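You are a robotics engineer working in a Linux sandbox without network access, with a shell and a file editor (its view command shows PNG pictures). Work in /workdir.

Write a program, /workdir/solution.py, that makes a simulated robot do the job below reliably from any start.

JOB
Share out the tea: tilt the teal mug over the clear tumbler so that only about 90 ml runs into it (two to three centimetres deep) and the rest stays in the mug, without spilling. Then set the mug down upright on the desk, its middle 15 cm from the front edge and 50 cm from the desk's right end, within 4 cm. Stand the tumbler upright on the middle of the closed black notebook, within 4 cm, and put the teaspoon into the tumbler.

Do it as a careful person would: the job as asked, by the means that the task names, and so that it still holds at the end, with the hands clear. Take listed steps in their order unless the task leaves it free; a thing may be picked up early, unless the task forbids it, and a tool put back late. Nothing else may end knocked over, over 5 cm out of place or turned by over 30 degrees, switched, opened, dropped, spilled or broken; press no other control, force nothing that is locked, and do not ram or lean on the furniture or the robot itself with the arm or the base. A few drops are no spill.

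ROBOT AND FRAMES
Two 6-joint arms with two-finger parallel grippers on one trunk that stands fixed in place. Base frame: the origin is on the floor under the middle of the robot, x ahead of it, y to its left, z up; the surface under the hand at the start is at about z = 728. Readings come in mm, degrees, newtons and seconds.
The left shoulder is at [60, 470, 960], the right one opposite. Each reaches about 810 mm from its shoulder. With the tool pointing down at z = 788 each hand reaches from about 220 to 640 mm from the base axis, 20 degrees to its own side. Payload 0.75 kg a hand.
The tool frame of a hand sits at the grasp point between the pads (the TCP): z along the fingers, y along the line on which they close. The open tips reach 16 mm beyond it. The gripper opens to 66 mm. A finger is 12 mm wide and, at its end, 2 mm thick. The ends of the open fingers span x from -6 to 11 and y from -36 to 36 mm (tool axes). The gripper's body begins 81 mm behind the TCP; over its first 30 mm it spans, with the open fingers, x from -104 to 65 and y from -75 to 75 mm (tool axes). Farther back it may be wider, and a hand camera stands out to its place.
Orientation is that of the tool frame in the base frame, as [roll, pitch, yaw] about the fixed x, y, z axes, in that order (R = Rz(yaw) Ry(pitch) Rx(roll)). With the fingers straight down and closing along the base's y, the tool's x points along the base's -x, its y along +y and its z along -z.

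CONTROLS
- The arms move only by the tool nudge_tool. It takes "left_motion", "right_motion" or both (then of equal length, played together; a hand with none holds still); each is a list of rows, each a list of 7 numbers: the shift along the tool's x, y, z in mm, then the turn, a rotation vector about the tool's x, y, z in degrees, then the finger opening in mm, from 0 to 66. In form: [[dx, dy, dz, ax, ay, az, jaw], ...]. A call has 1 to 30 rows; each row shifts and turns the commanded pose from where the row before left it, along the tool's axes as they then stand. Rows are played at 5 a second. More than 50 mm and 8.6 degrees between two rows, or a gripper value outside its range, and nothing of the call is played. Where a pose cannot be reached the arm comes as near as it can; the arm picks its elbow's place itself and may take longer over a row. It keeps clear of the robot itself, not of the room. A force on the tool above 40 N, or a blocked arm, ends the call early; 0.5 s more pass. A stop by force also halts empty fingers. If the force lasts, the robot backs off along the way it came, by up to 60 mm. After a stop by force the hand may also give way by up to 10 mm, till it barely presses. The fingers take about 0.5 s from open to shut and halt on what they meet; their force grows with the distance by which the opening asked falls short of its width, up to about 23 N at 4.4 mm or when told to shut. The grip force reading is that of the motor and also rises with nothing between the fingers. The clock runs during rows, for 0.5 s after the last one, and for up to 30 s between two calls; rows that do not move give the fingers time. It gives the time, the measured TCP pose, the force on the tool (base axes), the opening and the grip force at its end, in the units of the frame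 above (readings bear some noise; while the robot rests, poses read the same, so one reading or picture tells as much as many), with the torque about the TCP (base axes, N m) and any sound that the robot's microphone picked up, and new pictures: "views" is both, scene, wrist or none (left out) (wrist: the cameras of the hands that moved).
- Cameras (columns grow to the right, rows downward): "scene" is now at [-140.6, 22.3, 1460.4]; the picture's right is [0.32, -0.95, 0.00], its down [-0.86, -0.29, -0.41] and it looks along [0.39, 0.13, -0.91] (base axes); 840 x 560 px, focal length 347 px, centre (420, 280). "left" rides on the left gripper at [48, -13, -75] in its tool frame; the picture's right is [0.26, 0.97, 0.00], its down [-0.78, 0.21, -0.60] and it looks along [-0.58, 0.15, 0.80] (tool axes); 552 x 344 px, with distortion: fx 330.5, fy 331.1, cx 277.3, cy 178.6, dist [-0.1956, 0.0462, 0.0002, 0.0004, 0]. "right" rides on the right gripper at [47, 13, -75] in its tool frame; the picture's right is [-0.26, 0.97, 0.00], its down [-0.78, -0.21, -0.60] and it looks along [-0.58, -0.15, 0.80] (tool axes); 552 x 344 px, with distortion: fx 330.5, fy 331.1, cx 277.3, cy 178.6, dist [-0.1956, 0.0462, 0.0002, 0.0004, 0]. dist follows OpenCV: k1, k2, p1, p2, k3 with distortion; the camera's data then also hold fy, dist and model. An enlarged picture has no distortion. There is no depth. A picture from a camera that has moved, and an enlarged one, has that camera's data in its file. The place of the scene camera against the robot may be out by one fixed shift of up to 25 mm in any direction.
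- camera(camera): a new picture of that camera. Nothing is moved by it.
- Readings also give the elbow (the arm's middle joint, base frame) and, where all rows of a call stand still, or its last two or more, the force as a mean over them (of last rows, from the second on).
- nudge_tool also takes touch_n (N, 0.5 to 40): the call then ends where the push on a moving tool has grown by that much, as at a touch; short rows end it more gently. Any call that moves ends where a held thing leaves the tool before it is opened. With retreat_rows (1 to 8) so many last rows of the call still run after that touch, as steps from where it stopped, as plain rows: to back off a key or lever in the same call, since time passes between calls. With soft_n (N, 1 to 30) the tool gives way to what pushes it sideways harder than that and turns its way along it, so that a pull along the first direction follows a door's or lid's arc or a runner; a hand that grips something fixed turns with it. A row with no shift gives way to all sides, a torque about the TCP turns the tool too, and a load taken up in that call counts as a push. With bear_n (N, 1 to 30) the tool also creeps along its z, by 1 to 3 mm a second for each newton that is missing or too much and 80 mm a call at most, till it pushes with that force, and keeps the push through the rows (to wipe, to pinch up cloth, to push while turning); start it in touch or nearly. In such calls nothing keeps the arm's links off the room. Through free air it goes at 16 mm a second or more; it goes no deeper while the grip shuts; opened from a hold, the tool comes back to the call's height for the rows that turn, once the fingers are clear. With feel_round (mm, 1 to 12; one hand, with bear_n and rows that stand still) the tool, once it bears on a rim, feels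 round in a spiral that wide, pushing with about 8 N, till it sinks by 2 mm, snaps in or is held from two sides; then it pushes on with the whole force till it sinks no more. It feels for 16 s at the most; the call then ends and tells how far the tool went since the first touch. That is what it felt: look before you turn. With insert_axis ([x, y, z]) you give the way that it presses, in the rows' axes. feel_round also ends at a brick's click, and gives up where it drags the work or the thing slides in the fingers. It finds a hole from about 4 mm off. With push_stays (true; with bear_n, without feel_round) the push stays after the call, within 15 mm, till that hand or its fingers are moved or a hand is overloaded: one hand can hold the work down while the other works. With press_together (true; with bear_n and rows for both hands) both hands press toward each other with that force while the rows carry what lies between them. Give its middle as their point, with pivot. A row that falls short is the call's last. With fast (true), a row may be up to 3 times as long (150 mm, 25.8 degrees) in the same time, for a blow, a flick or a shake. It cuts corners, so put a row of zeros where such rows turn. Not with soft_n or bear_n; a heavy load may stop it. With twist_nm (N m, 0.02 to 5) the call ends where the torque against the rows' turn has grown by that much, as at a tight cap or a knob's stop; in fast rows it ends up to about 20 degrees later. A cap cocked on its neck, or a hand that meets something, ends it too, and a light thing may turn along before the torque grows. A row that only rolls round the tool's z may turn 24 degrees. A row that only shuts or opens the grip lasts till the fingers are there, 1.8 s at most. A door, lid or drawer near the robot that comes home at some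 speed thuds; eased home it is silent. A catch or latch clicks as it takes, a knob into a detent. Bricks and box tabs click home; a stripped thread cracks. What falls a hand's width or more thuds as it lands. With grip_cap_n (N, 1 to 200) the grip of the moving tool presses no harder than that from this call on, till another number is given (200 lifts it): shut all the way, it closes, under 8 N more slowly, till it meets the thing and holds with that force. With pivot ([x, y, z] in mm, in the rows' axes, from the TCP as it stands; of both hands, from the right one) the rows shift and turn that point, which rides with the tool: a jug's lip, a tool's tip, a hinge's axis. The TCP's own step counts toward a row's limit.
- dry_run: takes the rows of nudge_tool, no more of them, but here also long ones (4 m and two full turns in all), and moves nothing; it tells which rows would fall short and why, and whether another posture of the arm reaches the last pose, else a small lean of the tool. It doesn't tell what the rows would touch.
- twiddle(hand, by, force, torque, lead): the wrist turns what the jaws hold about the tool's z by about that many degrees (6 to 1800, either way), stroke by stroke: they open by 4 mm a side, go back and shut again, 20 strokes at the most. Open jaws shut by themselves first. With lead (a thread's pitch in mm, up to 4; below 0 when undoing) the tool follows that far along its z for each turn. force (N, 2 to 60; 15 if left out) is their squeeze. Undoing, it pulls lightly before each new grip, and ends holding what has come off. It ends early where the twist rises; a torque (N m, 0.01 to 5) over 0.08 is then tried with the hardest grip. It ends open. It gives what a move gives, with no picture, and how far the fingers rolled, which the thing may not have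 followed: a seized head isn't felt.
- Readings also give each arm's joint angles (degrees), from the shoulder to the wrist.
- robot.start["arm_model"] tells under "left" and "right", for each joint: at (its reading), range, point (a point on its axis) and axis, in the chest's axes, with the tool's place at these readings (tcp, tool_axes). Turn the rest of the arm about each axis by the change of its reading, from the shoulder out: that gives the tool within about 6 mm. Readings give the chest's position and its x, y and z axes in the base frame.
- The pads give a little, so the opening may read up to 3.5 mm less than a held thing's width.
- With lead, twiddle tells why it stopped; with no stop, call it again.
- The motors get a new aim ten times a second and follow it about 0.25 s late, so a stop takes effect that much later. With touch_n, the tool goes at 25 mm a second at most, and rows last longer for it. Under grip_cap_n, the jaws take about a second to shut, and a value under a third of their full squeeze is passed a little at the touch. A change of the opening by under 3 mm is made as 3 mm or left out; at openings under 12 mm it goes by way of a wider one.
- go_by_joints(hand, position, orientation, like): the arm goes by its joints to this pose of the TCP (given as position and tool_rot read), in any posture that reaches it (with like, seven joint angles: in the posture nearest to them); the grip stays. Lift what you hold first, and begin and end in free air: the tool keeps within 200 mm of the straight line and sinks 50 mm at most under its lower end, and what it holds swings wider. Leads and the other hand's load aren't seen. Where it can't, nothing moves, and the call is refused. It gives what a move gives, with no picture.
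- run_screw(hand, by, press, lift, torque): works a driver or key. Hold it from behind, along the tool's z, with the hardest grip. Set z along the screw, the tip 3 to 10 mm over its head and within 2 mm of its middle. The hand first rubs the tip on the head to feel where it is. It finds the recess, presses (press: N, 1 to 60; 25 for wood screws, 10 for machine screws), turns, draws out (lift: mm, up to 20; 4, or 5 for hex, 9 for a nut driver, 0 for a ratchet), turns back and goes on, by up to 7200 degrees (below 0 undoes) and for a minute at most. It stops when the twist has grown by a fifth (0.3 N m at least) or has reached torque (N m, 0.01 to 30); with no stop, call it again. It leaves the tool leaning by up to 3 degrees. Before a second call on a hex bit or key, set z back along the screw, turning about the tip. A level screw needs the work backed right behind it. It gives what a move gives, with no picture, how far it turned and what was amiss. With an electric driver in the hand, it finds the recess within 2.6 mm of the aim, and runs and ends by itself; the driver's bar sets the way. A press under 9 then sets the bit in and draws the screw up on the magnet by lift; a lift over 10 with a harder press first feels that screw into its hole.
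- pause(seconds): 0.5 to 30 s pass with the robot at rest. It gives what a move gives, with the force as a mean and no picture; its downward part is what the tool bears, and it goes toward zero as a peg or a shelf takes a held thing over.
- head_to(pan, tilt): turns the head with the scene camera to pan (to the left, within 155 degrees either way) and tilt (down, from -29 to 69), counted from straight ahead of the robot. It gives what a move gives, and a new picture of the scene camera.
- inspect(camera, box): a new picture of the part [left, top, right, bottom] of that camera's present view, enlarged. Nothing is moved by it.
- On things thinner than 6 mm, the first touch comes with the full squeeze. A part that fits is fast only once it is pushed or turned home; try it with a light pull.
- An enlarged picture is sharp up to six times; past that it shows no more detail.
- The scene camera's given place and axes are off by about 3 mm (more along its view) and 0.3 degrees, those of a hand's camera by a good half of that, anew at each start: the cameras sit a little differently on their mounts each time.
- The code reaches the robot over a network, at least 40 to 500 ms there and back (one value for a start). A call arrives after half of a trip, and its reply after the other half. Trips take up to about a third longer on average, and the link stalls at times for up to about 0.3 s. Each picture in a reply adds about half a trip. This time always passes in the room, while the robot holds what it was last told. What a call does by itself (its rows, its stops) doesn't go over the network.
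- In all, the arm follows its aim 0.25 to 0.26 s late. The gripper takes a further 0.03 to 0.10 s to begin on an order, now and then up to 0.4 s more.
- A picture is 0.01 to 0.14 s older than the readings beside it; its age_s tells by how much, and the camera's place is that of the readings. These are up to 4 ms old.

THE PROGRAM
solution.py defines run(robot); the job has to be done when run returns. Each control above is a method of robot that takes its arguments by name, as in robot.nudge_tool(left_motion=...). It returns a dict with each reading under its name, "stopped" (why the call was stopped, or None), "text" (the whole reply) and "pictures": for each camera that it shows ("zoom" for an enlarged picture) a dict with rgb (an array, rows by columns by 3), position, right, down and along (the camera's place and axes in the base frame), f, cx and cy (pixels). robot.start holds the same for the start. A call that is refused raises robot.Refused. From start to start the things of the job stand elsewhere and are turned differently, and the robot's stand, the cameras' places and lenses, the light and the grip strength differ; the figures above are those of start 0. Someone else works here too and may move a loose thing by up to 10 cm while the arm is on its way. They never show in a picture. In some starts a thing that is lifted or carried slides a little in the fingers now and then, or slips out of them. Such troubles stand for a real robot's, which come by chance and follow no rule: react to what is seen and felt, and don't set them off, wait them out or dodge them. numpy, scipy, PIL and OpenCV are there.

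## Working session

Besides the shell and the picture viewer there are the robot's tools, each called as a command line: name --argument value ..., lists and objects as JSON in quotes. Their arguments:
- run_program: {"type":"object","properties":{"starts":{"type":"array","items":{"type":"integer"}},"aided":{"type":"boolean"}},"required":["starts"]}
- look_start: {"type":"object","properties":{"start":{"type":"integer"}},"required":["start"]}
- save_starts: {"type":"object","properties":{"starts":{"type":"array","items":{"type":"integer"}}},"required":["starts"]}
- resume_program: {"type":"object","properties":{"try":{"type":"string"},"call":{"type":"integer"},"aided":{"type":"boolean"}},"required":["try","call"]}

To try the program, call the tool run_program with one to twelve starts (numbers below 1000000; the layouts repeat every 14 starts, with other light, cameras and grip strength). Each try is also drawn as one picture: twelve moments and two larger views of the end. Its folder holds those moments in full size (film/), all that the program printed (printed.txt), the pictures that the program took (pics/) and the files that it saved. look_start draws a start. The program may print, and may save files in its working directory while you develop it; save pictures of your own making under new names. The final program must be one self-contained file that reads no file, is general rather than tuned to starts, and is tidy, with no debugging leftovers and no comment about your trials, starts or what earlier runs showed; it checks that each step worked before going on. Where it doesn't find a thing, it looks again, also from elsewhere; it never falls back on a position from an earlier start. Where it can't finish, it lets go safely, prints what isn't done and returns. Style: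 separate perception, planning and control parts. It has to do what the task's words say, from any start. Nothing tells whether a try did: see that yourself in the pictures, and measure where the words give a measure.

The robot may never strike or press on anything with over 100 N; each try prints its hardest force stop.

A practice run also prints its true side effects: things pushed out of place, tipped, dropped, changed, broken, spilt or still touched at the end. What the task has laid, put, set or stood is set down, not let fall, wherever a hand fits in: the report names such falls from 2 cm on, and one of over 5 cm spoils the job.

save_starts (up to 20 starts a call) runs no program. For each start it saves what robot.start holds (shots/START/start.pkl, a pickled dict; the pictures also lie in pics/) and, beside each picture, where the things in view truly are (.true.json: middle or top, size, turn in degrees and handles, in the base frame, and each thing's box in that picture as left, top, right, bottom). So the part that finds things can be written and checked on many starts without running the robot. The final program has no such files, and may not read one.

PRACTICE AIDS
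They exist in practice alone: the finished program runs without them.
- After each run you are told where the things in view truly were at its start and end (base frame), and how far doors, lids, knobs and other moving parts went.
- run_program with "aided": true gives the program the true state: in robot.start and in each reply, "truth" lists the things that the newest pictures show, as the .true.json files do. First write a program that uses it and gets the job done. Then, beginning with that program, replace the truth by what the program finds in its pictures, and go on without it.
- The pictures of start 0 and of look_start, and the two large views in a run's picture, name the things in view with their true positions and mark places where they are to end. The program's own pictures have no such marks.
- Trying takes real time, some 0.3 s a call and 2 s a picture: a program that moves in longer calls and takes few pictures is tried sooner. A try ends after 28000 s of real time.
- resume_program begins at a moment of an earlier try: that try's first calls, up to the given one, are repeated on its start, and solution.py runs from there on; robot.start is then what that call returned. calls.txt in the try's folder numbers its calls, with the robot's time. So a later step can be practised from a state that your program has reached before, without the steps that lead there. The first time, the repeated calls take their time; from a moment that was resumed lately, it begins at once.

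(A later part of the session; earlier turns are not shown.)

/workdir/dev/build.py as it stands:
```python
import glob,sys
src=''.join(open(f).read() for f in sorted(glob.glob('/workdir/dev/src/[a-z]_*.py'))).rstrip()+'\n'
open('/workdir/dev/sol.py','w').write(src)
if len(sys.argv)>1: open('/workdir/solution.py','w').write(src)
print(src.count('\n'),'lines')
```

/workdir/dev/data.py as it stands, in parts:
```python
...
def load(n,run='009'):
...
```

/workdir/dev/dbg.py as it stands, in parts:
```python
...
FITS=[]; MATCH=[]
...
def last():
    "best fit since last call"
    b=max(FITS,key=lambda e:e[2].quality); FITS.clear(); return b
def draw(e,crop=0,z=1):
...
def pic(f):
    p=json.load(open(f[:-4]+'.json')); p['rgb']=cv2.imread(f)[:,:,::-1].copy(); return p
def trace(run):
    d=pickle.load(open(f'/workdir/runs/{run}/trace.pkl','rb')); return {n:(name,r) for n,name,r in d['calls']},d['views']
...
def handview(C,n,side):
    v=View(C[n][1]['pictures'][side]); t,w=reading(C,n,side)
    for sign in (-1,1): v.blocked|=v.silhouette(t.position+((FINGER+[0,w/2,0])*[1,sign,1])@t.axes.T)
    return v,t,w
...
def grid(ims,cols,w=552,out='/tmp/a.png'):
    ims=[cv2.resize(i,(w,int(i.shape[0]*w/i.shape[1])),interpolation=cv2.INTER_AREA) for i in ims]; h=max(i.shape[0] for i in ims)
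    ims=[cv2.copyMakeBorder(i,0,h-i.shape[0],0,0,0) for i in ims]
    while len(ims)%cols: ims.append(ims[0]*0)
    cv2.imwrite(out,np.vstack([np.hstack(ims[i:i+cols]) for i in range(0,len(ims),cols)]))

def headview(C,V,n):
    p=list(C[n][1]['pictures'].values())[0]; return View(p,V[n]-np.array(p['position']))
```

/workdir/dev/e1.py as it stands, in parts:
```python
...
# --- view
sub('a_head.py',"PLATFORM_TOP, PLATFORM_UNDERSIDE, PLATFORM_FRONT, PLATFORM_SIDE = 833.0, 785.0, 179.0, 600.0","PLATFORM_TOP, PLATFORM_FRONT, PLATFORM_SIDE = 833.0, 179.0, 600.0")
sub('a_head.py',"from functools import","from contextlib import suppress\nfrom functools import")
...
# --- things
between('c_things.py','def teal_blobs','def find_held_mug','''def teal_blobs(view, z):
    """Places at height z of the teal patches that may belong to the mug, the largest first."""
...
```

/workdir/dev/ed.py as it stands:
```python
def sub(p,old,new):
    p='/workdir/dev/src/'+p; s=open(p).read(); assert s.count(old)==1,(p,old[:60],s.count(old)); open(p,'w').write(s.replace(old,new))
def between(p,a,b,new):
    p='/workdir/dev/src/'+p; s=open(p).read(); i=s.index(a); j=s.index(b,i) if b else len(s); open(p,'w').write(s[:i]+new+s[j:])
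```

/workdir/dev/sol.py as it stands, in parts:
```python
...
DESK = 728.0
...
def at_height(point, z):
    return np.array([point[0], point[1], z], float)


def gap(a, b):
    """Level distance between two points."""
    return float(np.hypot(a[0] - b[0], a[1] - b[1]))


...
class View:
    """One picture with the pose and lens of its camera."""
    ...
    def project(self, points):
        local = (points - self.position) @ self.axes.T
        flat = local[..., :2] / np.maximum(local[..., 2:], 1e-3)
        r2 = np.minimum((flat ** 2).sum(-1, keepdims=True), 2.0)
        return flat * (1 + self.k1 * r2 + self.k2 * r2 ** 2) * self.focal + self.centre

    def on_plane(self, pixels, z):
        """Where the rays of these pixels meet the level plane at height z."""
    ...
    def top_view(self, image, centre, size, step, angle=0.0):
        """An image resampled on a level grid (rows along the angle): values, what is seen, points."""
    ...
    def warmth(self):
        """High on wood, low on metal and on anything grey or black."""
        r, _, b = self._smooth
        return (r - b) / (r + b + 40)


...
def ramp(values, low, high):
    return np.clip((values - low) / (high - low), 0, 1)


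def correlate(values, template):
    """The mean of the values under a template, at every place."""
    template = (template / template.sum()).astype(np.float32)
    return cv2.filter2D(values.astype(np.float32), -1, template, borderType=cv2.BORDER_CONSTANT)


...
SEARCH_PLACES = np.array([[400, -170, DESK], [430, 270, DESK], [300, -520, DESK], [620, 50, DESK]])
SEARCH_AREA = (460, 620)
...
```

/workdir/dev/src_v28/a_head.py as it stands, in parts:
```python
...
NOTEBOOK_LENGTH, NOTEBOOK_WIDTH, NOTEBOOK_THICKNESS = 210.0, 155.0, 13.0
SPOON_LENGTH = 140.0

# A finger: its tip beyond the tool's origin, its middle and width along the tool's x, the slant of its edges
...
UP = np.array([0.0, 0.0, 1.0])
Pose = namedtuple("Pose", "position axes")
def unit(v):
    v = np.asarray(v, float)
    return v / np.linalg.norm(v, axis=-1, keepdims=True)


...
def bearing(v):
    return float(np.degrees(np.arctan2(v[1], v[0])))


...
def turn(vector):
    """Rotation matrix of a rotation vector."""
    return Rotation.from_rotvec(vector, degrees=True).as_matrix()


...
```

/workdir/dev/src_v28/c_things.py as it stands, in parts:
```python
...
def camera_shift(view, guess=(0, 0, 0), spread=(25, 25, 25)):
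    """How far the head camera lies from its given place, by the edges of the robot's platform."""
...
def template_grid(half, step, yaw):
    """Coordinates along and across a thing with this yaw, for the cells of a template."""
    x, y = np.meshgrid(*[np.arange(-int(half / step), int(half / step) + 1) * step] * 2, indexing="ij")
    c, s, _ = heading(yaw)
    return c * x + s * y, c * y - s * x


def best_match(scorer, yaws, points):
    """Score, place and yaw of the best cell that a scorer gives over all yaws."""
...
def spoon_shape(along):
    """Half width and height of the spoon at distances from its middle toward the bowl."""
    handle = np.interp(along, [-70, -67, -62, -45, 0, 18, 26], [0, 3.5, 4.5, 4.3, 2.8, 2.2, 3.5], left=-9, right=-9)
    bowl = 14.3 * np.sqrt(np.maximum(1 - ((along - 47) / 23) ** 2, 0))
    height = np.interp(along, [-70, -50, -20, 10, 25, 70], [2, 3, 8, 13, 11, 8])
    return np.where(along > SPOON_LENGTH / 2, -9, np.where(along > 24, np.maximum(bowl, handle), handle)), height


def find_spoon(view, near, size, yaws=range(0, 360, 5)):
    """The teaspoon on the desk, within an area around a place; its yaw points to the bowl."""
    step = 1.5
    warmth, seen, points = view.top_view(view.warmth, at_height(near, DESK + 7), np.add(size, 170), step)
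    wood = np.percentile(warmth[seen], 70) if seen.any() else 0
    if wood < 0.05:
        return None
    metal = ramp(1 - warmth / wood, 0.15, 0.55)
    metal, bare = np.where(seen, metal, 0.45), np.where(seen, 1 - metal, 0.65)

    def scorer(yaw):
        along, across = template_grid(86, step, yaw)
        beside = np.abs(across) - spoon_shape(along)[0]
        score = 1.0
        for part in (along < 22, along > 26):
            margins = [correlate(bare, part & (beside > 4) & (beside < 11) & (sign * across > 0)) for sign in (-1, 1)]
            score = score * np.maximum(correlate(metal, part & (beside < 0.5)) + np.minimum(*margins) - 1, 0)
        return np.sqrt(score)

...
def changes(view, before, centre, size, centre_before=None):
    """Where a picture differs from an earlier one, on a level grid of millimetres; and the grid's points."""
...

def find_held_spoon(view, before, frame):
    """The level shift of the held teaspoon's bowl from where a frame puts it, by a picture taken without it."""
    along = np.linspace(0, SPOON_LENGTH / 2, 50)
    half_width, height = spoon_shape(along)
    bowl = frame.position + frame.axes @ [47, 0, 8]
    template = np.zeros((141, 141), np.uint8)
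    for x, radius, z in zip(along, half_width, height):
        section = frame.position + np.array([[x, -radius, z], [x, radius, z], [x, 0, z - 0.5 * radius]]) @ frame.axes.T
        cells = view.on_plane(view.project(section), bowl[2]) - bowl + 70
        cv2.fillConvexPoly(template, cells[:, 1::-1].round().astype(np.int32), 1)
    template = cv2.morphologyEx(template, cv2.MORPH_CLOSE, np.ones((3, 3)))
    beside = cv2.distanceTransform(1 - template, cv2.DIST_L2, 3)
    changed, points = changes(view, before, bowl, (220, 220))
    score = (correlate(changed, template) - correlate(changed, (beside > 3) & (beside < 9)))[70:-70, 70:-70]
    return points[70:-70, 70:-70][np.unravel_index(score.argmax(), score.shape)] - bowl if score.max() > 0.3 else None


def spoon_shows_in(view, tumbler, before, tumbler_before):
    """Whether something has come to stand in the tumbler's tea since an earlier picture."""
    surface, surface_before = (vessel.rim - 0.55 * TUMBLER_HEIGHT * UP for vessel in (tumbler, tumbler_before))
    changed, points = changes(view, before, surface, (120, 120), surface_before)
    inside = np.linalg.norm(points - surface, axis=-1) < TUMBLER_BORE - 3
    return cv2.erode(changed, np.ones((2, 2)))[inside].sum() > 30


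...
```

View /tmp/a.png

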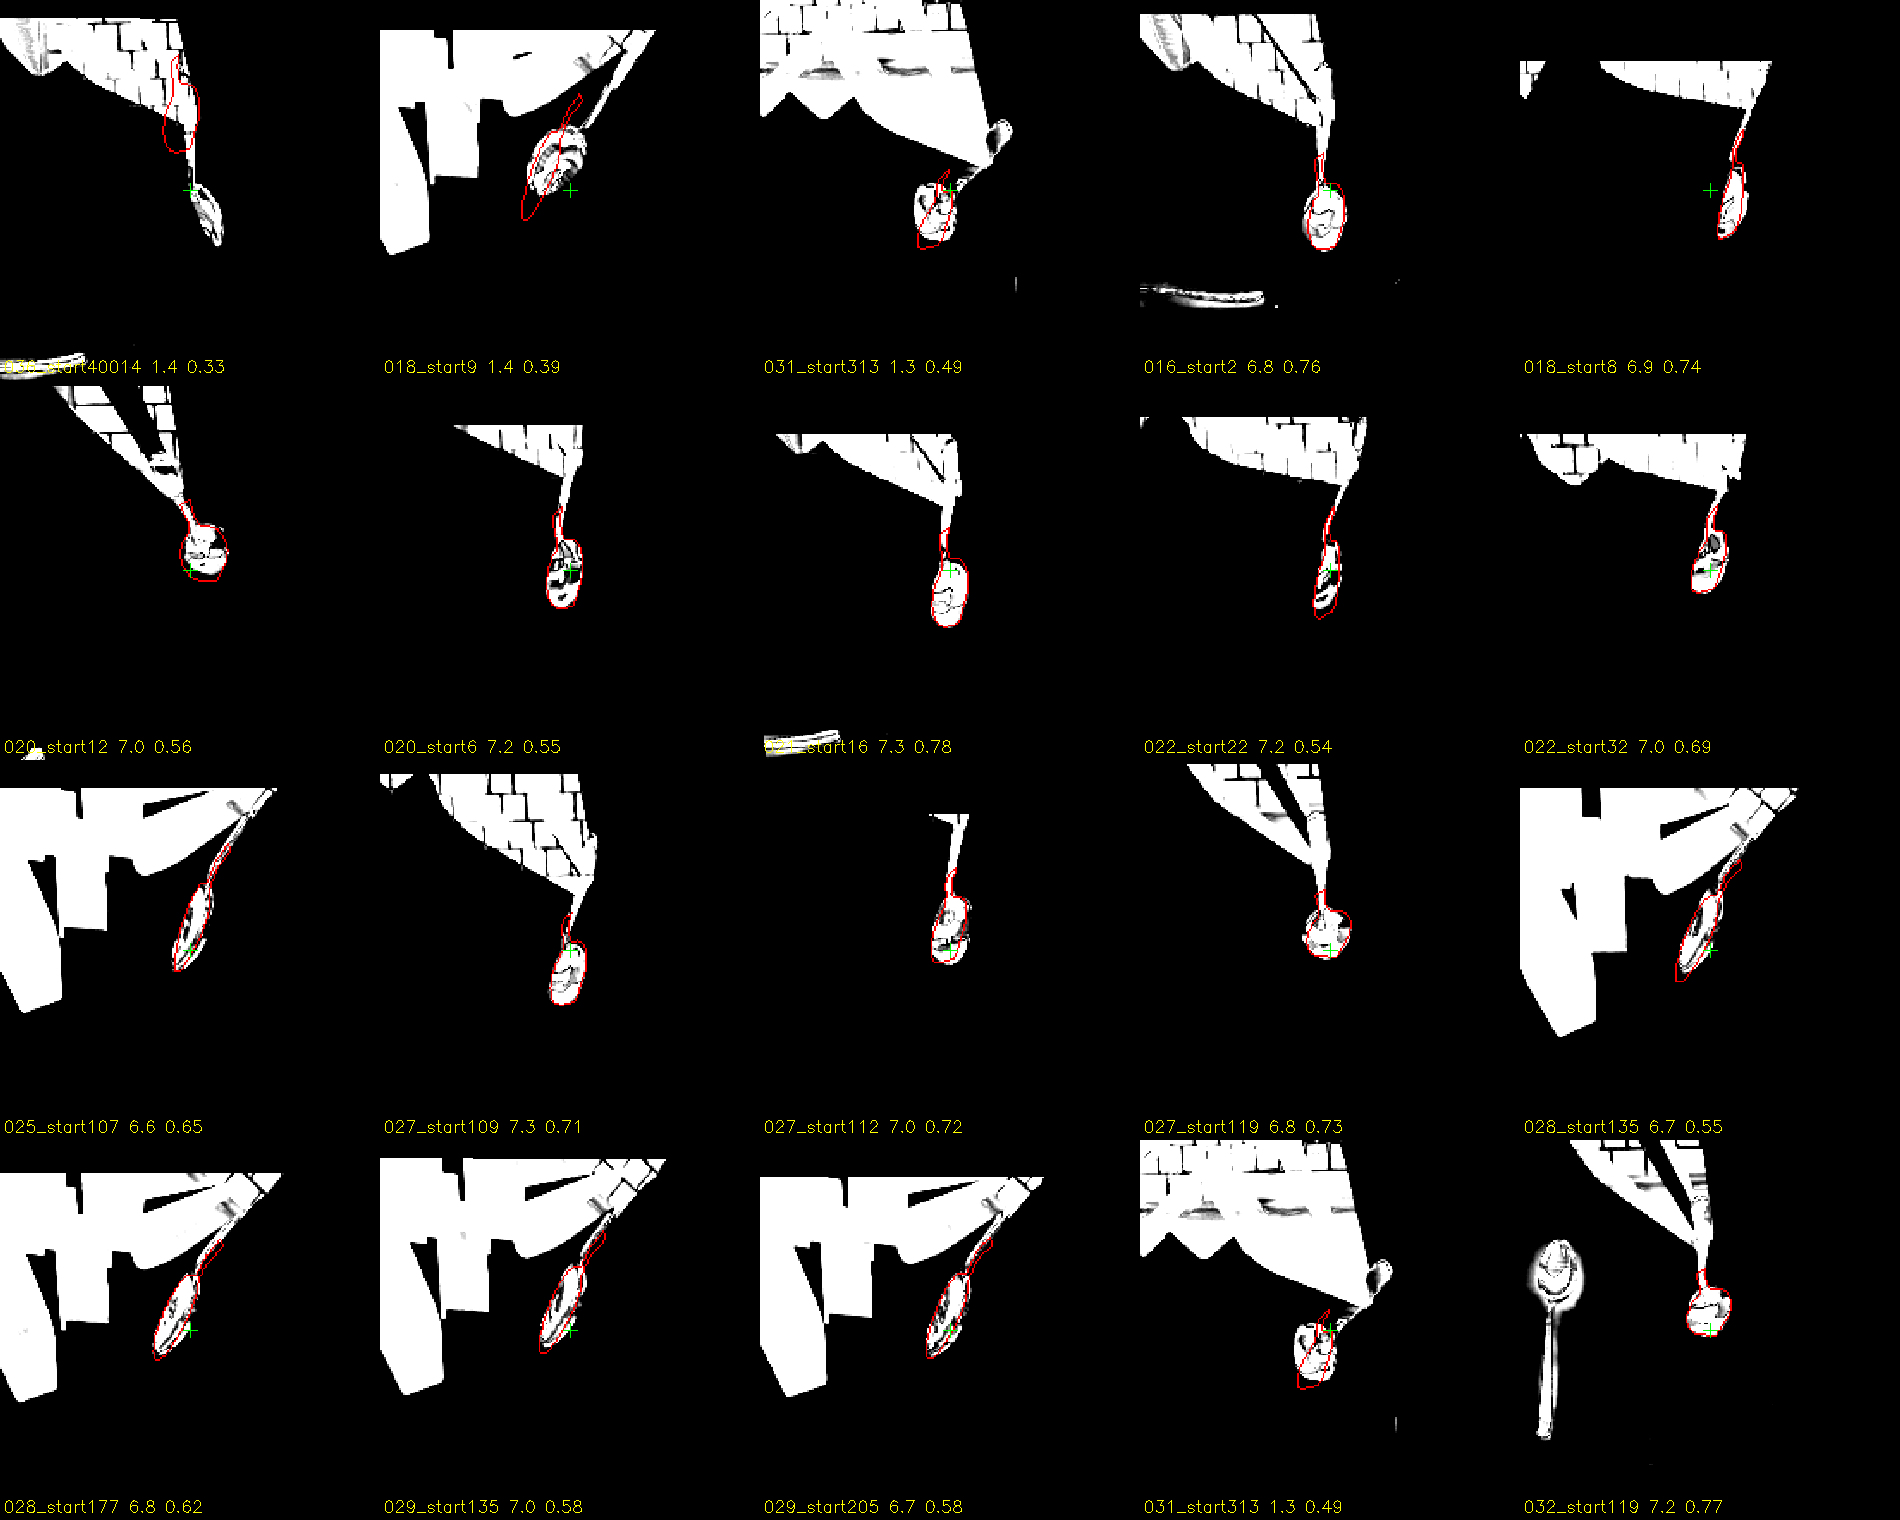

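```bash
cd /workdir/dev; python - <<'E'
from ed import *
between('c_things.py','def find_held_spoon','def spoon_shows_in','''def bowl_template(view, bowl, axes):
    """The neck and bowl of a teaspoon on a level grid around the bowl, and the free strips beside and beyond it."""
    along = np.linspace(0, SPOON_LENGTH / 2, 50)
    body = np.zeros((141, 141), np.uint8)
    for x, radius, z in zip(along - BOWL[0], *spoon_shape(along)):
        section = np.array([[x, -radius, z], [x, radius, z], [x, 0, z - 0.5 * radius]]) - BOWL[2] * UP
        cells = view.on_plane(view.project(bowl + section @ axes.T), bowl[2]) - bowl + 70
        cv2.fillConvexPoly(body, cells[:, 1::-1].round().astype(np.int32), 1)
    body = cv2.morphologyEx(body, cv2.MORPH_CLOSE, np.ones((3, 3)))
    beside = cv2.distanceTransform(1 - body, cv2.DIST_L2, 3)
    ahead, across = template_grid(70, 1, bearing(view.on_plane(view.project(bowl + axes[:, 0]), bowl[2]) - bowl))
    angle = np.degrees(np.arctan2(across, ahead))
    return body, [(beside > 3) & (beside < 9) & (np.abs(angle - middle) < 45) for middle in (-90, 0, 90)]


def find_held_spoon(view, before, frame):
    """The level shift of the held teaspoon's bowl from where a frame puts it, by a picture taken without it.

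    The teaspoon may have rolled onto its side between the fingers, and swung a little.
    """
    bowl = frame.position + frame.axes @ BOWL
    changed, points = changes(view, before, bowl, (220, 220))

    def scorer(swing):
        axes = turn(swing * unit(bowl - view.position)) @ frame.axes
        templates = (bowl_template(view, bowl, axes @ turn([roll, 0, 0])) for roll in range(-90, 91, 30))
        return np.max([correlate(changed, body) - np.max([correlate(changed, strip) for strip in strips], 0)
                       for body, strips in templates], 0)[70:-70, 70:-70]

    score, place, _ = best_match(scorer, range(-20, 21, 10), points[70:-70, 70:-70])
    return place - bowl if score > 0.4 else None


''')
sub('a_head.py','SPOON_LENGTH = 140.0\n','SPOON_LENGTH, BOWL = 140.0, np.array([47.0, 0.0, 8.0])  # the middle of the bowl, from under the spoon\'s middle\n')
E
python build.py; cat > t62.py <<'E'
from dbg import *
S=pickle.load(open('held_spoons.pkl','rb'))
SC=[]
_b=sol.best_match
def b2(scorer,yaws,points):
    sc=np.array([scorer(y) for y in yaws]); SC.append((sc,points)); i=np.unravel_index(sc.argmax(),sc.shape)
    return float(sc.max()),points[i[1:]],list(yaws)[i[0]]
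sol.best_match=b2
for s in S:
    t=time.time(); r=find_held_spoon(View(*s['view']),View(*s['before']),Pose(*s['frame'])); dt=time.time()-t
    sc,p=SC[-1]; i=np.unravel_index(sc.argmax(),sc.shape); far=np.linalg.norm(p-p[i[1:]],axis=-1)>25
    print(s['run'],s['w'],s['old'],r,'swing',i[0]*10-20,'score %.2f other %.2f  %.1fs'%(sc.max(),sc.max(0)[far].max(),dt))
E
python t62.py
```

```text
1736 lines
016_start2 6.8  [-17.   1.   0.]  [-19.   3.   0.] swing 10 score 0.80 other 0.74  0.9s
016_start3 7.1  [-2.  0.  0.]  [-2.  2.  0.] swing 10 score 0.67 other 0.45  1.0s
016_start4 6.7  [-2. -7.  0.]  [ 0. -7.  0.] swing -10 score 0.74 other 0.53  0.9s
018_start8 6.9  [ -8. -13.   0.]  [ -9. -12.   0.] swing 0 score 0.80 other 0.42  0.9s
018_start9 1.4  [ 7. 17.  0.]  [19.  9.  0.] swing 10 score 0.66 other 0.46  1.0s
020_start10 7.2  [-1.  7.  0.]  [-1.  7.  0.] swing 0 score 0.78 other 0.57  1.1s
020_start12 7.0  [ 8. -9.  0.]  [ 14. -10.   0.] swing -10 score 0.67 other 0.39  1.1s
020_start13 6.8  [-9. -9.  0.]  [-9. -9.  0.] swing 0 score 0.84 other 0.57  1.1s
020_start4 7.2  [5. 1. 0.]  [5. 1. 0.] swing 0 score 0.62 other 0.40  1.0s
020_start6 7.2  [-4.  2.  0.]  [-3.  2.  0.] swing 0 score 0.58 other 0.44  1.2s
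021_start14 7.7  [8. 0. 0.]  [12.  0.  0.] swing 0 score 0.75 other 0.43  1.0s
021_start15 7.5  [18. -5.  0.]  [19. -5.  0.] swing -10 score 0.72 other 0.40  1.1s
021_start16 7.3  [-15.  -1.   0.]  [-15.  -1.   0.] swing 0 score 0.82 other 0.71  1.1s
021_start17 7.3  [1. 2. 0.]  [1. 2. 0.] swing 0 score 0.65 other 0.34  1.1s
021_start19 7.2  [-14.  -7.   0.]  [-8. -5.  0.] swing 10 score 0.67 other 0.50  1.1s
022_start22 7.2  [-7.  1.  0.]  [-3.  3.  0.] swing 10 score 0.58 other 0.47  1.1s
022_start28 7.6  [ 8. -3.  0.]  [12. -3.  0.] swing 0 score 0.69 other 0.38  1.1s
022_start31 8.1  [-10.   0.   0.]  [-9. -1.  0.] swing 0 score 0.76 other 0.57  0.9s
022_start32 7.0  [3. 0. 0.]  [3. 0. 0.] swing 0 score 0.71 other 0.42  0.8s
022_start33 6.9  [-15.   2.   0.]  [-12.   3.   0.] swing 10 score 0.69 other 0.53  1.1s
022_start35 7.5  [ 4. -5.  0.]  [ 5. -5.  0.] swing 0 score 0.74 other 0.42  1.1s
025_start107 6.6  [12. -1.  0.]  [12. -1.  0.] swing 0 score 0.69 other 0.43  1.1s
026_start107 6.6  [7. 1. 0.]  [13. -1.  0.] swing 0 score 0.68 other 0.45  1.1s
027_start108 7.3  [0. 7. 0.]  [0. 7. 0.] swing 0 score 0.74 other 0.41  0.9s
027_start109 7.3  [-15.   0.   0.]  [-15.   0.   0.] swing 0 score 0.74 other 0.55  0.7s
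027_start110 7.2  [ 7. -7.  0.]  [14. -7.  0.] swing -10 score 0.65 other 0.50  0.9s
027_start111 6.4  [ 0. -4.  0.]  [ 5. -3.  0.] swing 10 score 0.65 other 0.47  0.8s
027_start112 7.0  [10.  0.  0.]  [10. -2.  0.] swing -10 score 0.74 other 0.35  1.0s
027_start113 7.0  [17. -7.  0.]  [19. -8.  0.] swing -20 score 0.72 other 0.40  0.8s
027_start118 7.5  [-5. -2.  0.]  [-5. -2.  0.] swing 0 score 0.62 other 0.41  0.8s
027_start119 6.8  [8. 0. 0.]  [7. 1. 0.] swing 10 score 0.78 other 0.34  1.1s
027_start120 7.5  [-9. -9.  0.]  [-7. -6.  0.] swing 10 score 0.70 other 0.45  0.9s
027_start121 6.6  [3. 9. 0.]  [1. 8. 0.] swing -10 score 0.64 other 0.42  1.1s
028_start135 6.7  [5. 8. 0.]  [12.  6.  0.] swing -10 score 0.66 other 0.45  1.1s
028_start149 6.9  [4. 4. 0.]  [3. 4. 0.] swing 0 score 0.68 other 0.38  1.1s
028_start163 7.0  [4. 5. 0.]  [8. 5. 0.] swing -10 score 0.67 other 0.45  1.1s
028_start177 6.8  [6. 9. 0.]  [9. 6. 0.] swing -10 score 0.69 other 0.46  1.2s
028_start191 6.8  [7. 7. 0.]  [10.  7.  0.] swing -20 score 0.65 other 0.44  1.0s
028_start205 6.7  [12.  4.  0.]  [14.  2.  0.] swing -10 score 0.69 other 0.42  0.9s
029_start135 7.0  [10.  6.  0.]  [12.  3.  0.] swing -10 score 0.63 other 0.45  1.1s
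029_start149 6.9  [6. 6. 0.]  [13.  4.  0.] swing 0 score 0.66 other 0.44  1.1s
029_start191 7.1  [5. 6. 0.]  [8. 4. 0.] swing -10 score 0.71 other 0.50  1.3s
029_start205 6.7  [7. 2. 0.]  [2. 2. 0.] swing -10 score 0.61 other 0.42  1.5s
031_start308 7.6  [8. 1. 0.]  [9. 2. 0.] swing 0 score 0.77 other 0.38  1.6s
031_start310 7.1  [-15.   2.   0.]  [-15.   2.   0.] swing 0 score 0.81 other 0.59  1.4s
031_start313 1.3  [-19.   8.   0.]  [-15.   9.   0.] swing 20 score 0.71 other 0.43  1.0s
032_start111 6.8  [-5. -2.  0.]  [ 1. -1.  0.] swing 10 score 0.62 other 0.48  0.8s
032_start118 7.3  [-3.  0.  0.]  [-3.  0.  0.] swing 0 score 0.60 other 0.48  1.0s
032_start119 7.2  [9. 0. 0.]  [9. 0. 0.] swing 0 score 0.80 other 0.25  0.8s
032_start135 7.0  [10.  6.  0.]  [15.  5.  0.] swing -10 score 0.68 other 0.46  0.8s
032_start308 7.6  [8. 1. 0.]  [13.  1.  0.] swing 0 score 0.76 other 0.43  0.8s
032_start313 1.3  [-19.   8.   0.]  [-16.   9.   0.] swing 20 score 0.73 other 0.41  0.8s
036_start40014 1.4 ? [36.  4.  0.] swing -10 score 0.80 other 0.70  0.9s
```

```bash
cd /workdir/dev; python - <<'E'
from ed import *
between('c_things.py','def bowl_template','def spoon_shows_in','''def bowl_template(view, bowl, axes):
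    """A teaspoon's neck and bowl on a level grid around the bowl, and strips beside the neck and around the bowl."""
    along = np.linspace(0, SPOON_LENGTH / 2, 50)
    body = np.zeros((141, 141), np.uint8)
    for x, radius, z in zip(along - BOWL[0], *spoon_shape(along)):
        section = np.array([[x, -radius, z], [x, radius, z], [x, 0, z - 0.5 * radius]]) - BOWL[2] * UP
        cells = view.on_plane(view.project(bowl + section @ axes.T), bowl[2]) - bowl + 70
        cv2.fillConvexPoly(body, cells[:, 1::-1].round().astype(np.int32), 1)
    body = cv2.morphologyEx(body, cv2.MORPH_CLOSE, np.ones((3, 3)))
    beside = cv2.distanceTransform(1 - body, cv2.DIST_L2, 3)
    ahead, across = template_grid(70, 1, bearing(view.on_plane(view.project(bowl + axes[:, 0]), bowl[2]) - bowl))
    sector = np.digitize(np.degrees(np.arctan2(across, ahead)), [-135, -45, 45, 135])
    return body, [(beside > 3) & (beside < 9) & (sector == i) for i in range(5)]


def find_held_spoon(view, before, frame, on_its_side):
    """The level shift of the held teaspoon's bowl from where a frame puts it, by a picture taken without it."""
    bowl = frame.position + frame.axes @ BOWL
    changed, points = changes(view, before, bowl, (220, 220))

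    def scorer(swing):
        axes = turn(swing * unit(bowl - view.position)) @ frame.axes
        templates = (bowl_template(view, bowl, axes @ turn([90 * on_its_side * way, 0, 0])) for way in (-1, 1))
        return np.max([correlate(changed, body) - np.max([correlate(changed, strip) for strip in strips], 0)
                       for body, strips in templates], 0)[70:-70, 70:-70]

    score, place, _ = best_match(scorer, range(-30, 31, 10), points[70:-70, 70:-70])
    return place - bowl if score > 0.3 else None


''')
E
python build.py; sed -i "s/Pose(\*s\['frame'\]))/Pose(*s['frame']),s['w']<4)/; s/i\[0\]\*10-20/i[0]*10-30/" t62.py; python t62.py
```

```text
1733 lines
016_start2 6.8  [-17.   1.   0.]  [-18.   1.   0.] swing 0 score 0.69 other 0.03  0.6s
016_start3 7.1  [-2.  0.  0.]  [-4.  0.  0.] swing 0 score 0.55 other 0.01  0.6s
016_start4 6.7  [-2. -7.  0.]  [ 0. -7.  0.] swing -10 score 0.66 other 0.00  0.6s
018_start8 6.9  [ -8. -13.   0.]  [ -8. -13.   0.] swing 0 score 0.70 other 0.18  0.5s
018_start9 1.4  [ 7. 17.  0.]  [18. 10.  0.] swing 10 score 0.61 other 0.03  0.4s
020_start10 7.2  [-1.  7.  0.]  [-1.  7.  0.] swing 0 score 0.66 other 0.00  0.6s
020_start12 7.0  [ 8. -9.  0.]  [  7. -10.   0.] swing -10 score 0.46 other 0.00  0.6s
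020_start13 6.8  [-9. -9.  0.]  [-9. -9.  0.] swing 0 score 0.76 other 0.00  0.5s
020_start4 7.2  [5. 1. 0.]  [4. 2. 0.] swing 0 score 0.50 other 0.05  0.6s
020_start6 7.2  [-4.  2.  0.]  [-5.  2.  0.] swing 0 score 0.51 other 0.05  0.5s
021_start14 7.7  [8. 0. 0.]  [10. -2.  0.] swing -10 score 0.61 other 0.14  0.4s
021_start15 7.5  [18. -5.  0.]  [18. -5.  0.] swing -10 score 0.67 other 0.00  0.6s
021_start16 7.3  [-15.  -1.   0.]  [-15.   0.   0.] swing 0 score 0.73 other 0.07  0.6s
021_start17 7.3  [1. 2. 0.]  [0. 2. 0.] swing 0 score 0.58 other 0.00  0.6s
021_start19 7.2  [-14.  -7.   0.]  [-13.  -4.   0.] swing 10 score 0.42 other 0.00  0.6s
022_start22 7.2  [-7.  1.  0.]  [-7.  1.  0.] swing 0 score 0.50 other 0.10  0.6s
022_start28 7.6  [ 8. -3.  0.]  [11. -4.  0.] swing -10 score 0.58 other 0.02  0.7s
022_start31 8.1  [-10.   0.   0.]  [-10.   0.   0.] swing 0 score 0.66 other 0.01  0.7s
022_start32 7.0  [3. 0. 0.]  [ 3. -1.  0.] swing 0 score 0.63 other 0.00  0.7s
022_start33 6.9  [-15.   2.   0.]  [-15.   5.   0.] swing 10 score 0.55 other 0.28  0.7s
022_start35 7.5  [ 4. -5.  0.]  [ 4. -5.  0.] swing 0 score 0.63 other 0.00  0.7s
025_start107 6.6  [12. -1.  0.]  [12. -1.  0.] swing 0 score 0.61 other 0.29  0.7s
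026_start107 6.6  [7. 1. 0.]  [ 9. -1.  0.] swing 20 score 0.39 other 0.27  0.7s
027_start108 7.3  [0. 7. 0.]  [-3.  8.  0.] swing 0 score 0.64 other 0.00  0.7s
027_start109 7.3  [-15.   0.   0.]  [-15.   0.   0.] swing 0 score 0.67 other 0.09  0.7s
027_start110 7.2  [ 7. -7.  0.]  [  9. -10.   0.] swing 30 score 0.47 other 0.10  0.7s
027_start111 6.4  [ 0. -4.  0.]  [-5. -3.  0.] swing 0 score 0.37 other 0.00  0.7s
027_start112 7.0  [10.  0.  0.]  [10. -3.  0.] swing -10 score 0.67 other 0.09  0.7s
027_start113 7.0  [17. -7.  0.]  [19. -8.  0.] swing -20 score 0.67 other 0.00  0.7s
027_start118 7.5  [-5. -2.  0.]  [-5. -2.  0.] swing 0 score 0.55 other 0.09  0.7s
027_start119 6.8  [8. 0. 0.]  [7. 2. 0.] swing 0 score 0.61 other 0.00  0.7s
027_start120 7.5  [-9. -9.  0.]  [-8. -7.  0.] swing 10 score 0.50 other 0.21  0.7s
027_start121 6.6  [3. 9. 0.]  [ 1. 10.  0.] swing 0 score 0.41 other 0.14  0.7s
028_start135 6.7  [5. 8. 0.]  [9. 5. 0.] swing 10 score 0.44 other 0.29  0.7s
028_start149 6.9  [4. 4. 0.]  [2. 5. 0.] swing 0 score 0.54 other 0.17  0.7s
028_start163 7.0  [4. 5. 0.]  [-4.  7.  0.] swing -10 score 0.55 other 0.17  0.7s
028_start177 6.8  [6. 9. 0.]  [ 5. 10.  0.] swing 0 score 0.48 other 0.19  0.7s
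028_start191 6.8  [7. 7. 0.]  [10.  5.  0.] swing 10 score 0.48 other 0.28  0.6s
028_start205 6.7  [12.  4.  0.]  [12.  3.  0.] swing 20 score 0.39 other 0.18  0.7s
029_start135 7.0  [10.  6.  0.]  [9. 7. 0.] swing 0 score 0.51 other 0.21  0.7s
029_start149 6.9  [6. 6. 0.]  [6. 6. 0.] swing 0 score 0.48 other 0.16  0.6s
029_start191 7.1  [5. 6. 0.]  [-1.  8.  0.] swing 0 score 0.55 other 0.19  0.5s
029_start205 6.7  [7. 2. 0.]  [7. 2. 0.] swing 0 score 0.53 other 0.20  0.6s
031_start308 7.6  [8. 1. 0.]  [9. 0. 0.] swing -10 score 0.67 other 0.11  0.6s
031_start310 7.1  [-15.   2.   0.]  [-15.   1.   0.] swing 0 score 0.69 other 0.07  0.6s
031_start313 1.3  [-19.   8.   0.]  [-16.   9.   0.] swing -30 score 0.63 other 0.05  0.7s
032_start111 6.8  [-5. -2.  0.]  [-5. -2.  0.] swing 0 score 0.45 other 0.00  0.7s
032_start118 7.3  [-3.  0.  0.]  [-4.  0.  0.] swing 0 score 0.51 other 0.04  0.6s
032_start119 7.2  [9. 0. 0.]  [9. 1. 0.] swing 0 score 0.67 other 0.00  0.6s
032_start135 7.0  [10.  6.  0.]  [12.  4.  0.] swing 10 score 0.48 other 0.28  0.7s
032_start308 7.6  [8. 1. 0.]  [10. -1.  0.] swing -10 score 0.64 other 0.11  0.7s
032_start313 1.3  [-19.   8.   0.]  [-14.  11.   0.] swing 30 score 0.65 other 0.07  0.7s
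036_start40014 1.4 ? [-8. -8.  0.] swing -10 score 0.48 other 0.20  0.6s
```

```bash
cd /workdir/dev; python - <<'E'
from ed import *
sub('c_things.py','best_match(scorer, range(-30, 31, 10), points[70:-70, 70:-70])','best_match(scorer, range(-20, 21, 10), points[70:-70, 70:-70])')
E
python build.py; cat > t63.py <<'E'
from dbg import *
R='../runs/036_start40014/pics/'
sh=camera_shift(View(pic(R+'009_scene.png')))
ims=[]
def go(f,near,size,shift=sh):
    v=View(pic(R+f),shift); r=find_spoon(v,np.array(near,float),size); e=last() if FITS else None
    print(f,r,'score %.2f'%MATCH[-1][0],'q %.2f'%e[2].quality); ims.append(draw(e))
for f in '175 176 177 178 179 180 181 183'.split():
    print(f, View(pic(R+f+'_zoom.png'),sh).on_plane([420,280],DESK), pic(R+f+'_zoom.png')['f'])
go('179_zoom.png',SEARCH_PLACES[1],SEARCH_AREA);go('180_zoom.png',SEARCH_PLACES[0],SEARCH_AREA);go('181_zoom.png',SEARCH_PLACES[0],SEARCH_AREA);go('175_zoom.png',SEARCH_PLACES[0],SEARCH_AREA)
for f in ('187_right.png','189_right.png'):
    go(f,[550,-530,728],(100,100),(0,0,0))
grid(ims,3,640)
E
python t63.py; grep -h 'find_spoon' ../runs/0{27,28,29,31,32}*/log.txt | grep -v None | sed 's/.*q=//; s/m=//; s/pic.*//' | sort -n | head -20
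```

```text
1733 lines
175 [ 368.7 -264.3  728. ] 1063.0
176 [ 374.9 -277.3  728. ] 2081.7
177 [377.7 133.6 728. ] 1063.0
178 [426.8 147.1 728. ] 2081.7
179 [461.7 157.2 728. ] 2081.7
180 [429.7 269.6 728. ] 1086.1
181 [ 401.8 -169.9  728. ] 1086.1
183 [461.7 157.2 728. ] 2081.7
179_zoom.png None score 0.27 q 0.85
180_zoom.png None score 0.28 q 0.26
181_zoom.png Flat(centre=array([ 555.7, -533. ,  728. ]), yaw=np.float64(176.8937248036087)) score 0.60 q 0.65
175_zoom.png Flat(centre=array([ 570.1, -529.8,  728. ]), yaw=np.float64(172.34784751277)) score 0.75 q 0.54
187_right.png Flat(centre=array([ 567.4, -534.6,  728. ]), yaw=np.float64(175.64557549862536)) score 0.73 q 0.31
189_right.png Flat(centre=array([ 566.4, -533.9,  728. ]), yaw=np.float64(174.03443044599624)) score 0.76 q 0.32
0.50 0.75 
0.52 0.48 
0.56 0.46 
0.56 0.79 
0.61 0.61 
0.64 0.52 
0.64 0.80 
0.68 0.82 
0.69 0.78 
0.71 0.55 
0.72 0.84 
0.73 0.75 
0.74 0.42 
0.74 0.45 
0.74 0.76 
0.75 0.39 
0.75 0.40 
0.75 0.42 
0.76 0.42 
0.76 0.51 
```

View /tmp/a.png

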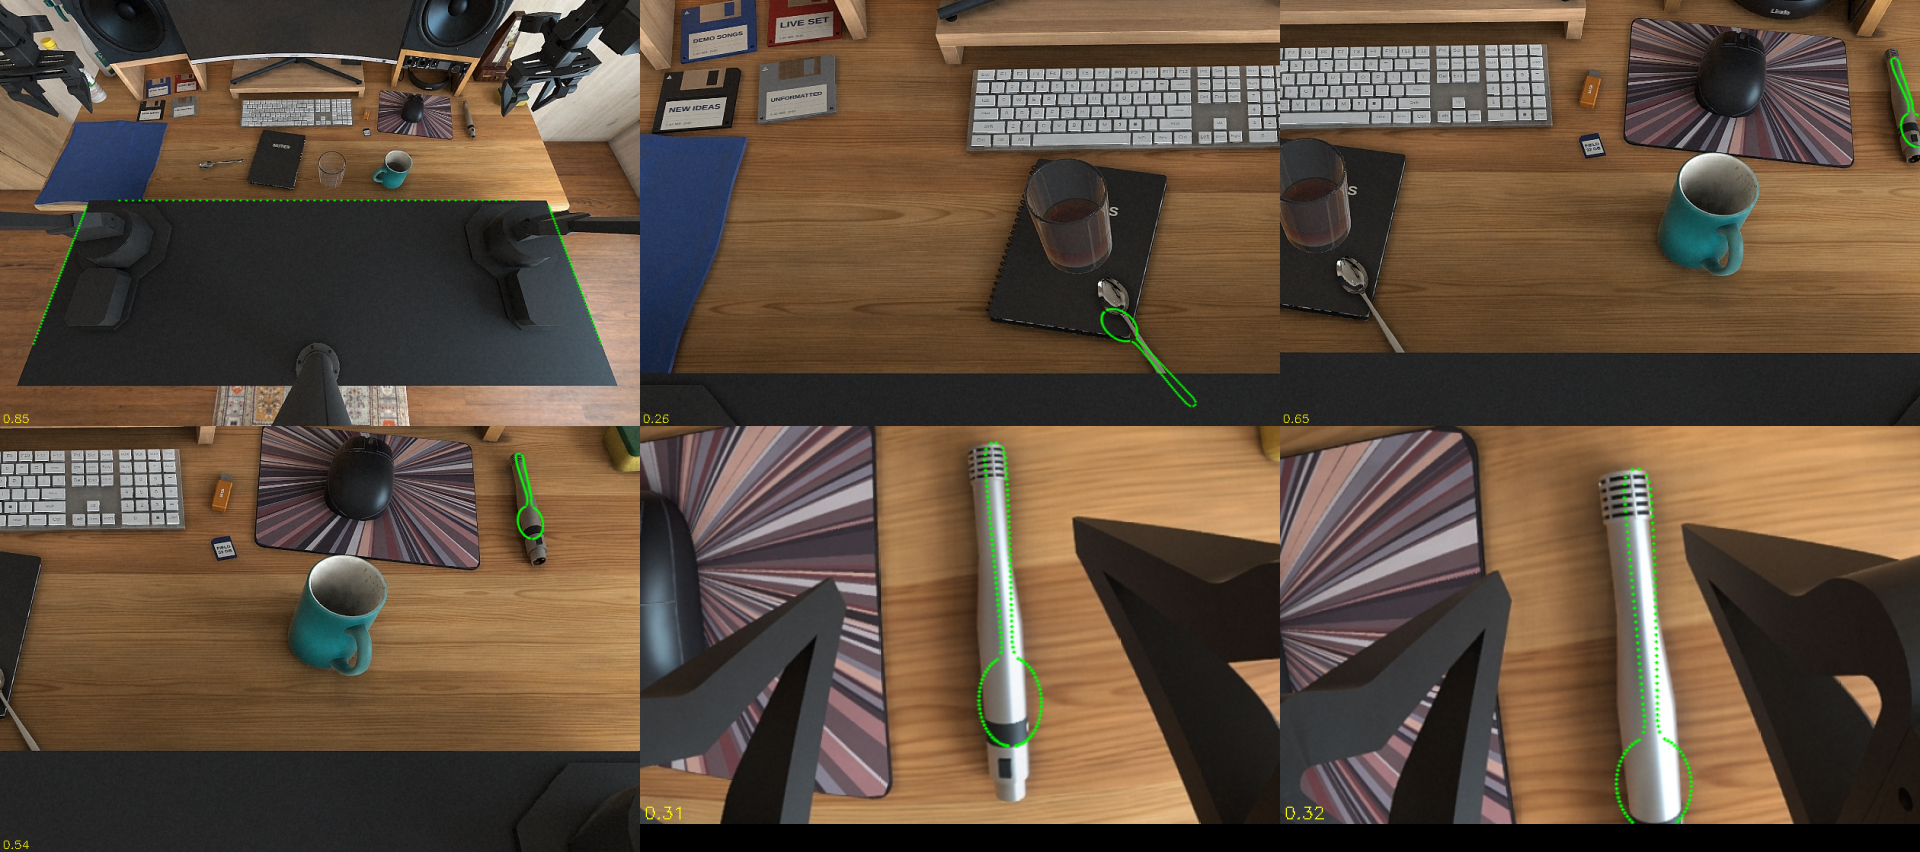

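```bash
cd /workdir/dev; cat > t64.py <<'E'
from dbg import *
import re
S=[]
for f in sorted(glob.glob('../runs/0[23]*/log.txt')):
    run=f.split('/')[2]
    if run<'021': continue
    L=[l for l in open(f).read().split('\n') if 'find_spoon:' in l and 'None' not in l]
    if not L: continue
    C,V=trace(run)
    for l in L:
        m=re.search(r'find_spoon: \[(.*?)\] yaw (\S+) q=(\S+) m=(\S+) pic=(\d+)',l); n=int(m.group(5))
        c=np.array(m.group(1).split(),float); yaw=float(m.group(2)); k,p=list(C[n][1]['pictures'].items())[0]
        if k=='zoom': v=headview(C,V,n)
        else: v=handview(C,n,k)[0]
        S.append(dict(run=run,n=n,kind=k,p=p,shift=v.position-np.array(p['position']),blocked=v.blocked,c=c,yaw=yaw,q=float(m.group(3)),m=float(m.group(4))))
pickle.dump(S,open('spoon_pics.pkl','wb')); print(len(S))
E
python t64.py; python - <<'E'
from ed import *
sub('c_things.py','''    metal = ramp(1 - warmth / wood, 0.15, 0.55)
    metal, bare = np.where(seen, metal, 0.45), np.where(seen, 1 - metal, 0.65)
''','''    metal = (ramp(1 - warmth / wood, 0.15, 0.55) * seen).astype(np.float32)
    slim = cv2.morphologyEx(metal, cv2.MORPH_TOPHAT, cv2.getStructuringElement(cv2.MORPH_ELLIPSE, (11, 11)))
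    slim, metal, bare = np.where(seen, slim, 0.45), np.where(seen, metal, 0.45), np.where(seen, 1 - metal, 0.65)
''')
sub('c_things.py','''        for part in (along < 22, along > 26):''','''        for part, shine in ((along < 22, slim), (along > 26, metal)):''')
sub('c_things.py','''np.maximum(correlate(metal, part & (beside < 0.5))''','''np.maximum(correlate(shine, part & (beside < 0.5))''')
E
python build.py; cat > t65.py <<'E'
from dbg import *
S=pickle.load(open('spoon_pics.pkl','rb'))
out=[]
for s in S:
    v=View(s['p'],s['shift']); v.blocked=s['blocked']; FITS.clear()
    r=find_spoon(v,s['c']+[3,-4,0],(60,60),s['yaw']+np.arange(-12,13,3)); q=FITS[-1][2].quality
    out.append((MATCH[-1][0],q,s['m'],s['q'],s['run'],s['n'],s['kind'],None if r is None else round(gap(r.centre,s['c']),1)))
for o in sorted(out)[:14]: print('new %.2f %.2f old %.2f %.2f'%o[:4],*o[4:])
print('drop',np.percentile([o[0]-o[2] for o in out],[0,5,50,100])*100,'gap',max(o[-1] or 0 for o in out),'missed',sum(o[-1] is None for o in out))
E
python t65.py; python t63.py | tail -6
```

```text
145
1734 lines
new 0.38 0.80 old 0.37 0.80 028_start177 156 left 0.0
new 0.38 0.75 old 0.39 0.75 029_start149 150 left 0.1
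new 0.40 0.94 old 0.37 0.94 027_start119 115 left 0.2
new 0.41 0.92 old 0.61 0.92 021_start19 151 zoom 0.0
new 0.41 0.75 old 0.40 0.75 028_start163 149 left 0.1
new 0.41 0.74 old 0.42 0.75 028_start191 154 left 0.0
new 0.42 0.79 old 0.42 0.79 028_start149 245 left 0.0
new 0.43 0.77 old 0.40 0.77 029_start135 153 left 0.1
new 0.43 0.76 old 0.42 0.76 032_start135 174 left 0.0
new 0.43 0.78 old 0.42 0.78 029_start191 195 left 0.1
new 0.44 0.74 old 0.42 0.74 027_start121 154 left 0.0
new 0.44 0.92 old 0.63 0.92 032_start313 128 zoom 0.0
new 0.45 0.96 old 0.63 0.96 031_start313 114 zoom 0.0
new 0.46 0.56 old 0.46 0.56 027_start119 125 left 0.1
drop [-25.3 -15.5   0.2   4.4] gap 1.6 missed 0
179_zoom.png None score 0.17 q 0.85
180_zoom.png None score 0.28 q 0.26
181_zoom.png Flat(centre=array([ 556.6, -533.3,  728. ]), yaw=np.float64(176.88033755932904)) score 0.49 q 0.62
175_zoom.png Flat(centre=array([ 570.1, -529.8,  728. ]), yaw=np.float64(172.34784751277)) score 0.66 q 0.54
187_right.png Flat(centre=array([ 579.3, -535.9,  728. ]), yaw=np.float64(176.23653483110976)) score 0.57 q 0.34
189_right.png Flat(centre=array([ 566.4, -533.9,  728. ]), yaw=np.float64(174.03443044599624)) score 0.63 q 0.32
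```

```bash
cd /workdir/dev; python - <<'E'
from ed import *
between('c_things.py','def find_spoon(','    score, centre, yaw = best_match(scorer, yaws, points)','''def find_spoon(view, near, size, yaws=range(0, 360, 5)):
    """The teaspoon on the desk, within an area around a place; its yaw points to the bowl.

    Its narrow neck, which arches above the rest, tells it from other long metal things.
    """
    step = 1.5
    (warmth, seen, points), at_neck = (view.top_view(view.warmth, at_height(near, DESK + z), np.add(size, 170), step)
                                       for z in (7, 12))
    wood = np.percentile(warmth[seen], 70) if seen.any() else 0
    if wood < 0.05:
        return None
    metal = ramp(1 - warmth / wood, 0.15, 0.55)
    metal, bare = np.where(seen, metal, 0.45), np.where(seen, 1 - metal, 0.65)
    bare_at_neck = np.where(at_neck[1], ramp(at_neck[0] / wood, 0.45, 0.85), 0.65)

    def scorer(yaw):
        along, across = template_grid(86, step, yaw)
        beside = np.abs(across) - spoon_shape(along)[0]
        waist = [correlate(bare_at_neck, (np.abs(along - 8) < 12) & (np.abs(across - side) < 2)) for side in (-7, 7)]
        score = ramp(np.minimum(*waist), 0.2, 0.5)
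        W.append(np.minimum(*waist))
        for part in (along < 22, along > 26):
            margins = [correlate(bare, part & (beside > 4) & (beside < 11) & (sign * across > 0)) for sign in (-1, 1)]
            score = score * np.maximum(correlate(metal, part & (beside < 0.5)) + np.minimum(*margins) - 1, 0)
        return np.sqrt(score)

''')
E
python build.py; sed -i 's/^S=pickle/sol.W=[]\nS=pickle/' t65.py; sed -i 's/^R=/sol.W=[]\nR=/' t63.py; python t65.py; python t63.py | tail -6
```

```text
1740 lines
new 0.38 0.80 old 0.37 0.80 028_start177 156 left 0.0
new 0.38 0.75 old 0.39 0.75 029_start149 150 left 0.1
new 0.40 0.94 old 0.37 0.94 027_start119 115 left 0.2
new 0.41 0.75 old 0.40 0.75 028_start163 149 left 0.1
new 0.41 0.74 old 0.42 0.75 028_start191 154 left 0.0
new 0.42 0.79 old 0.42 0.79 028_start149 245 left 0.0
new 0.43 0.77 old 0.40 0.77 029_start135 153 left 0.1
new 0.43 0.76 old 0.42 0.76 032_start135 174 left 0.0
new 0.43 0.78 old 0.42 0.78 029_start191 195 left 0.1
new 0.44 0.74 old 0.42 0.74 027_start121 154 left 0.0
new 0.46 0.56 old 0.46 0.56 027_start119 125 left 0.1
new 0.47 0.74 old 0.45 0.74 029_start205 152 left 0.0
new 0.48 0.52 old 0.48 0.52 027_start111 115 left 0.1
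new 0.49 0.77 old 0.47 0.77 026_start107 23 left 0.0
drop [-3.7 -1.4  0.5  6.1] gap 1.3 missed 0
179_zoom.png None score 0.17 q 0.85
180_zoom.png None score 0.28 q 0.26
181_zoom.png None score 0.48 q 0.36
175_zoom.png Flat(centre=array([ 586.6, -531.2,  728. ]), yaw=np.float64(171.6038160562248)) score 0.57 q 0.58
187_right.png Flat(centre=array([ 596.3, -537.4,  728. ]), yaw=np.float64(176.0343533932535)) score 0.64 q 0.42
189_right.png Flat(centre=array([ 587.2, -536.9,  728. ]), yaw=np.float64(175.62054259923295)) score 0.60 q 0.32
```

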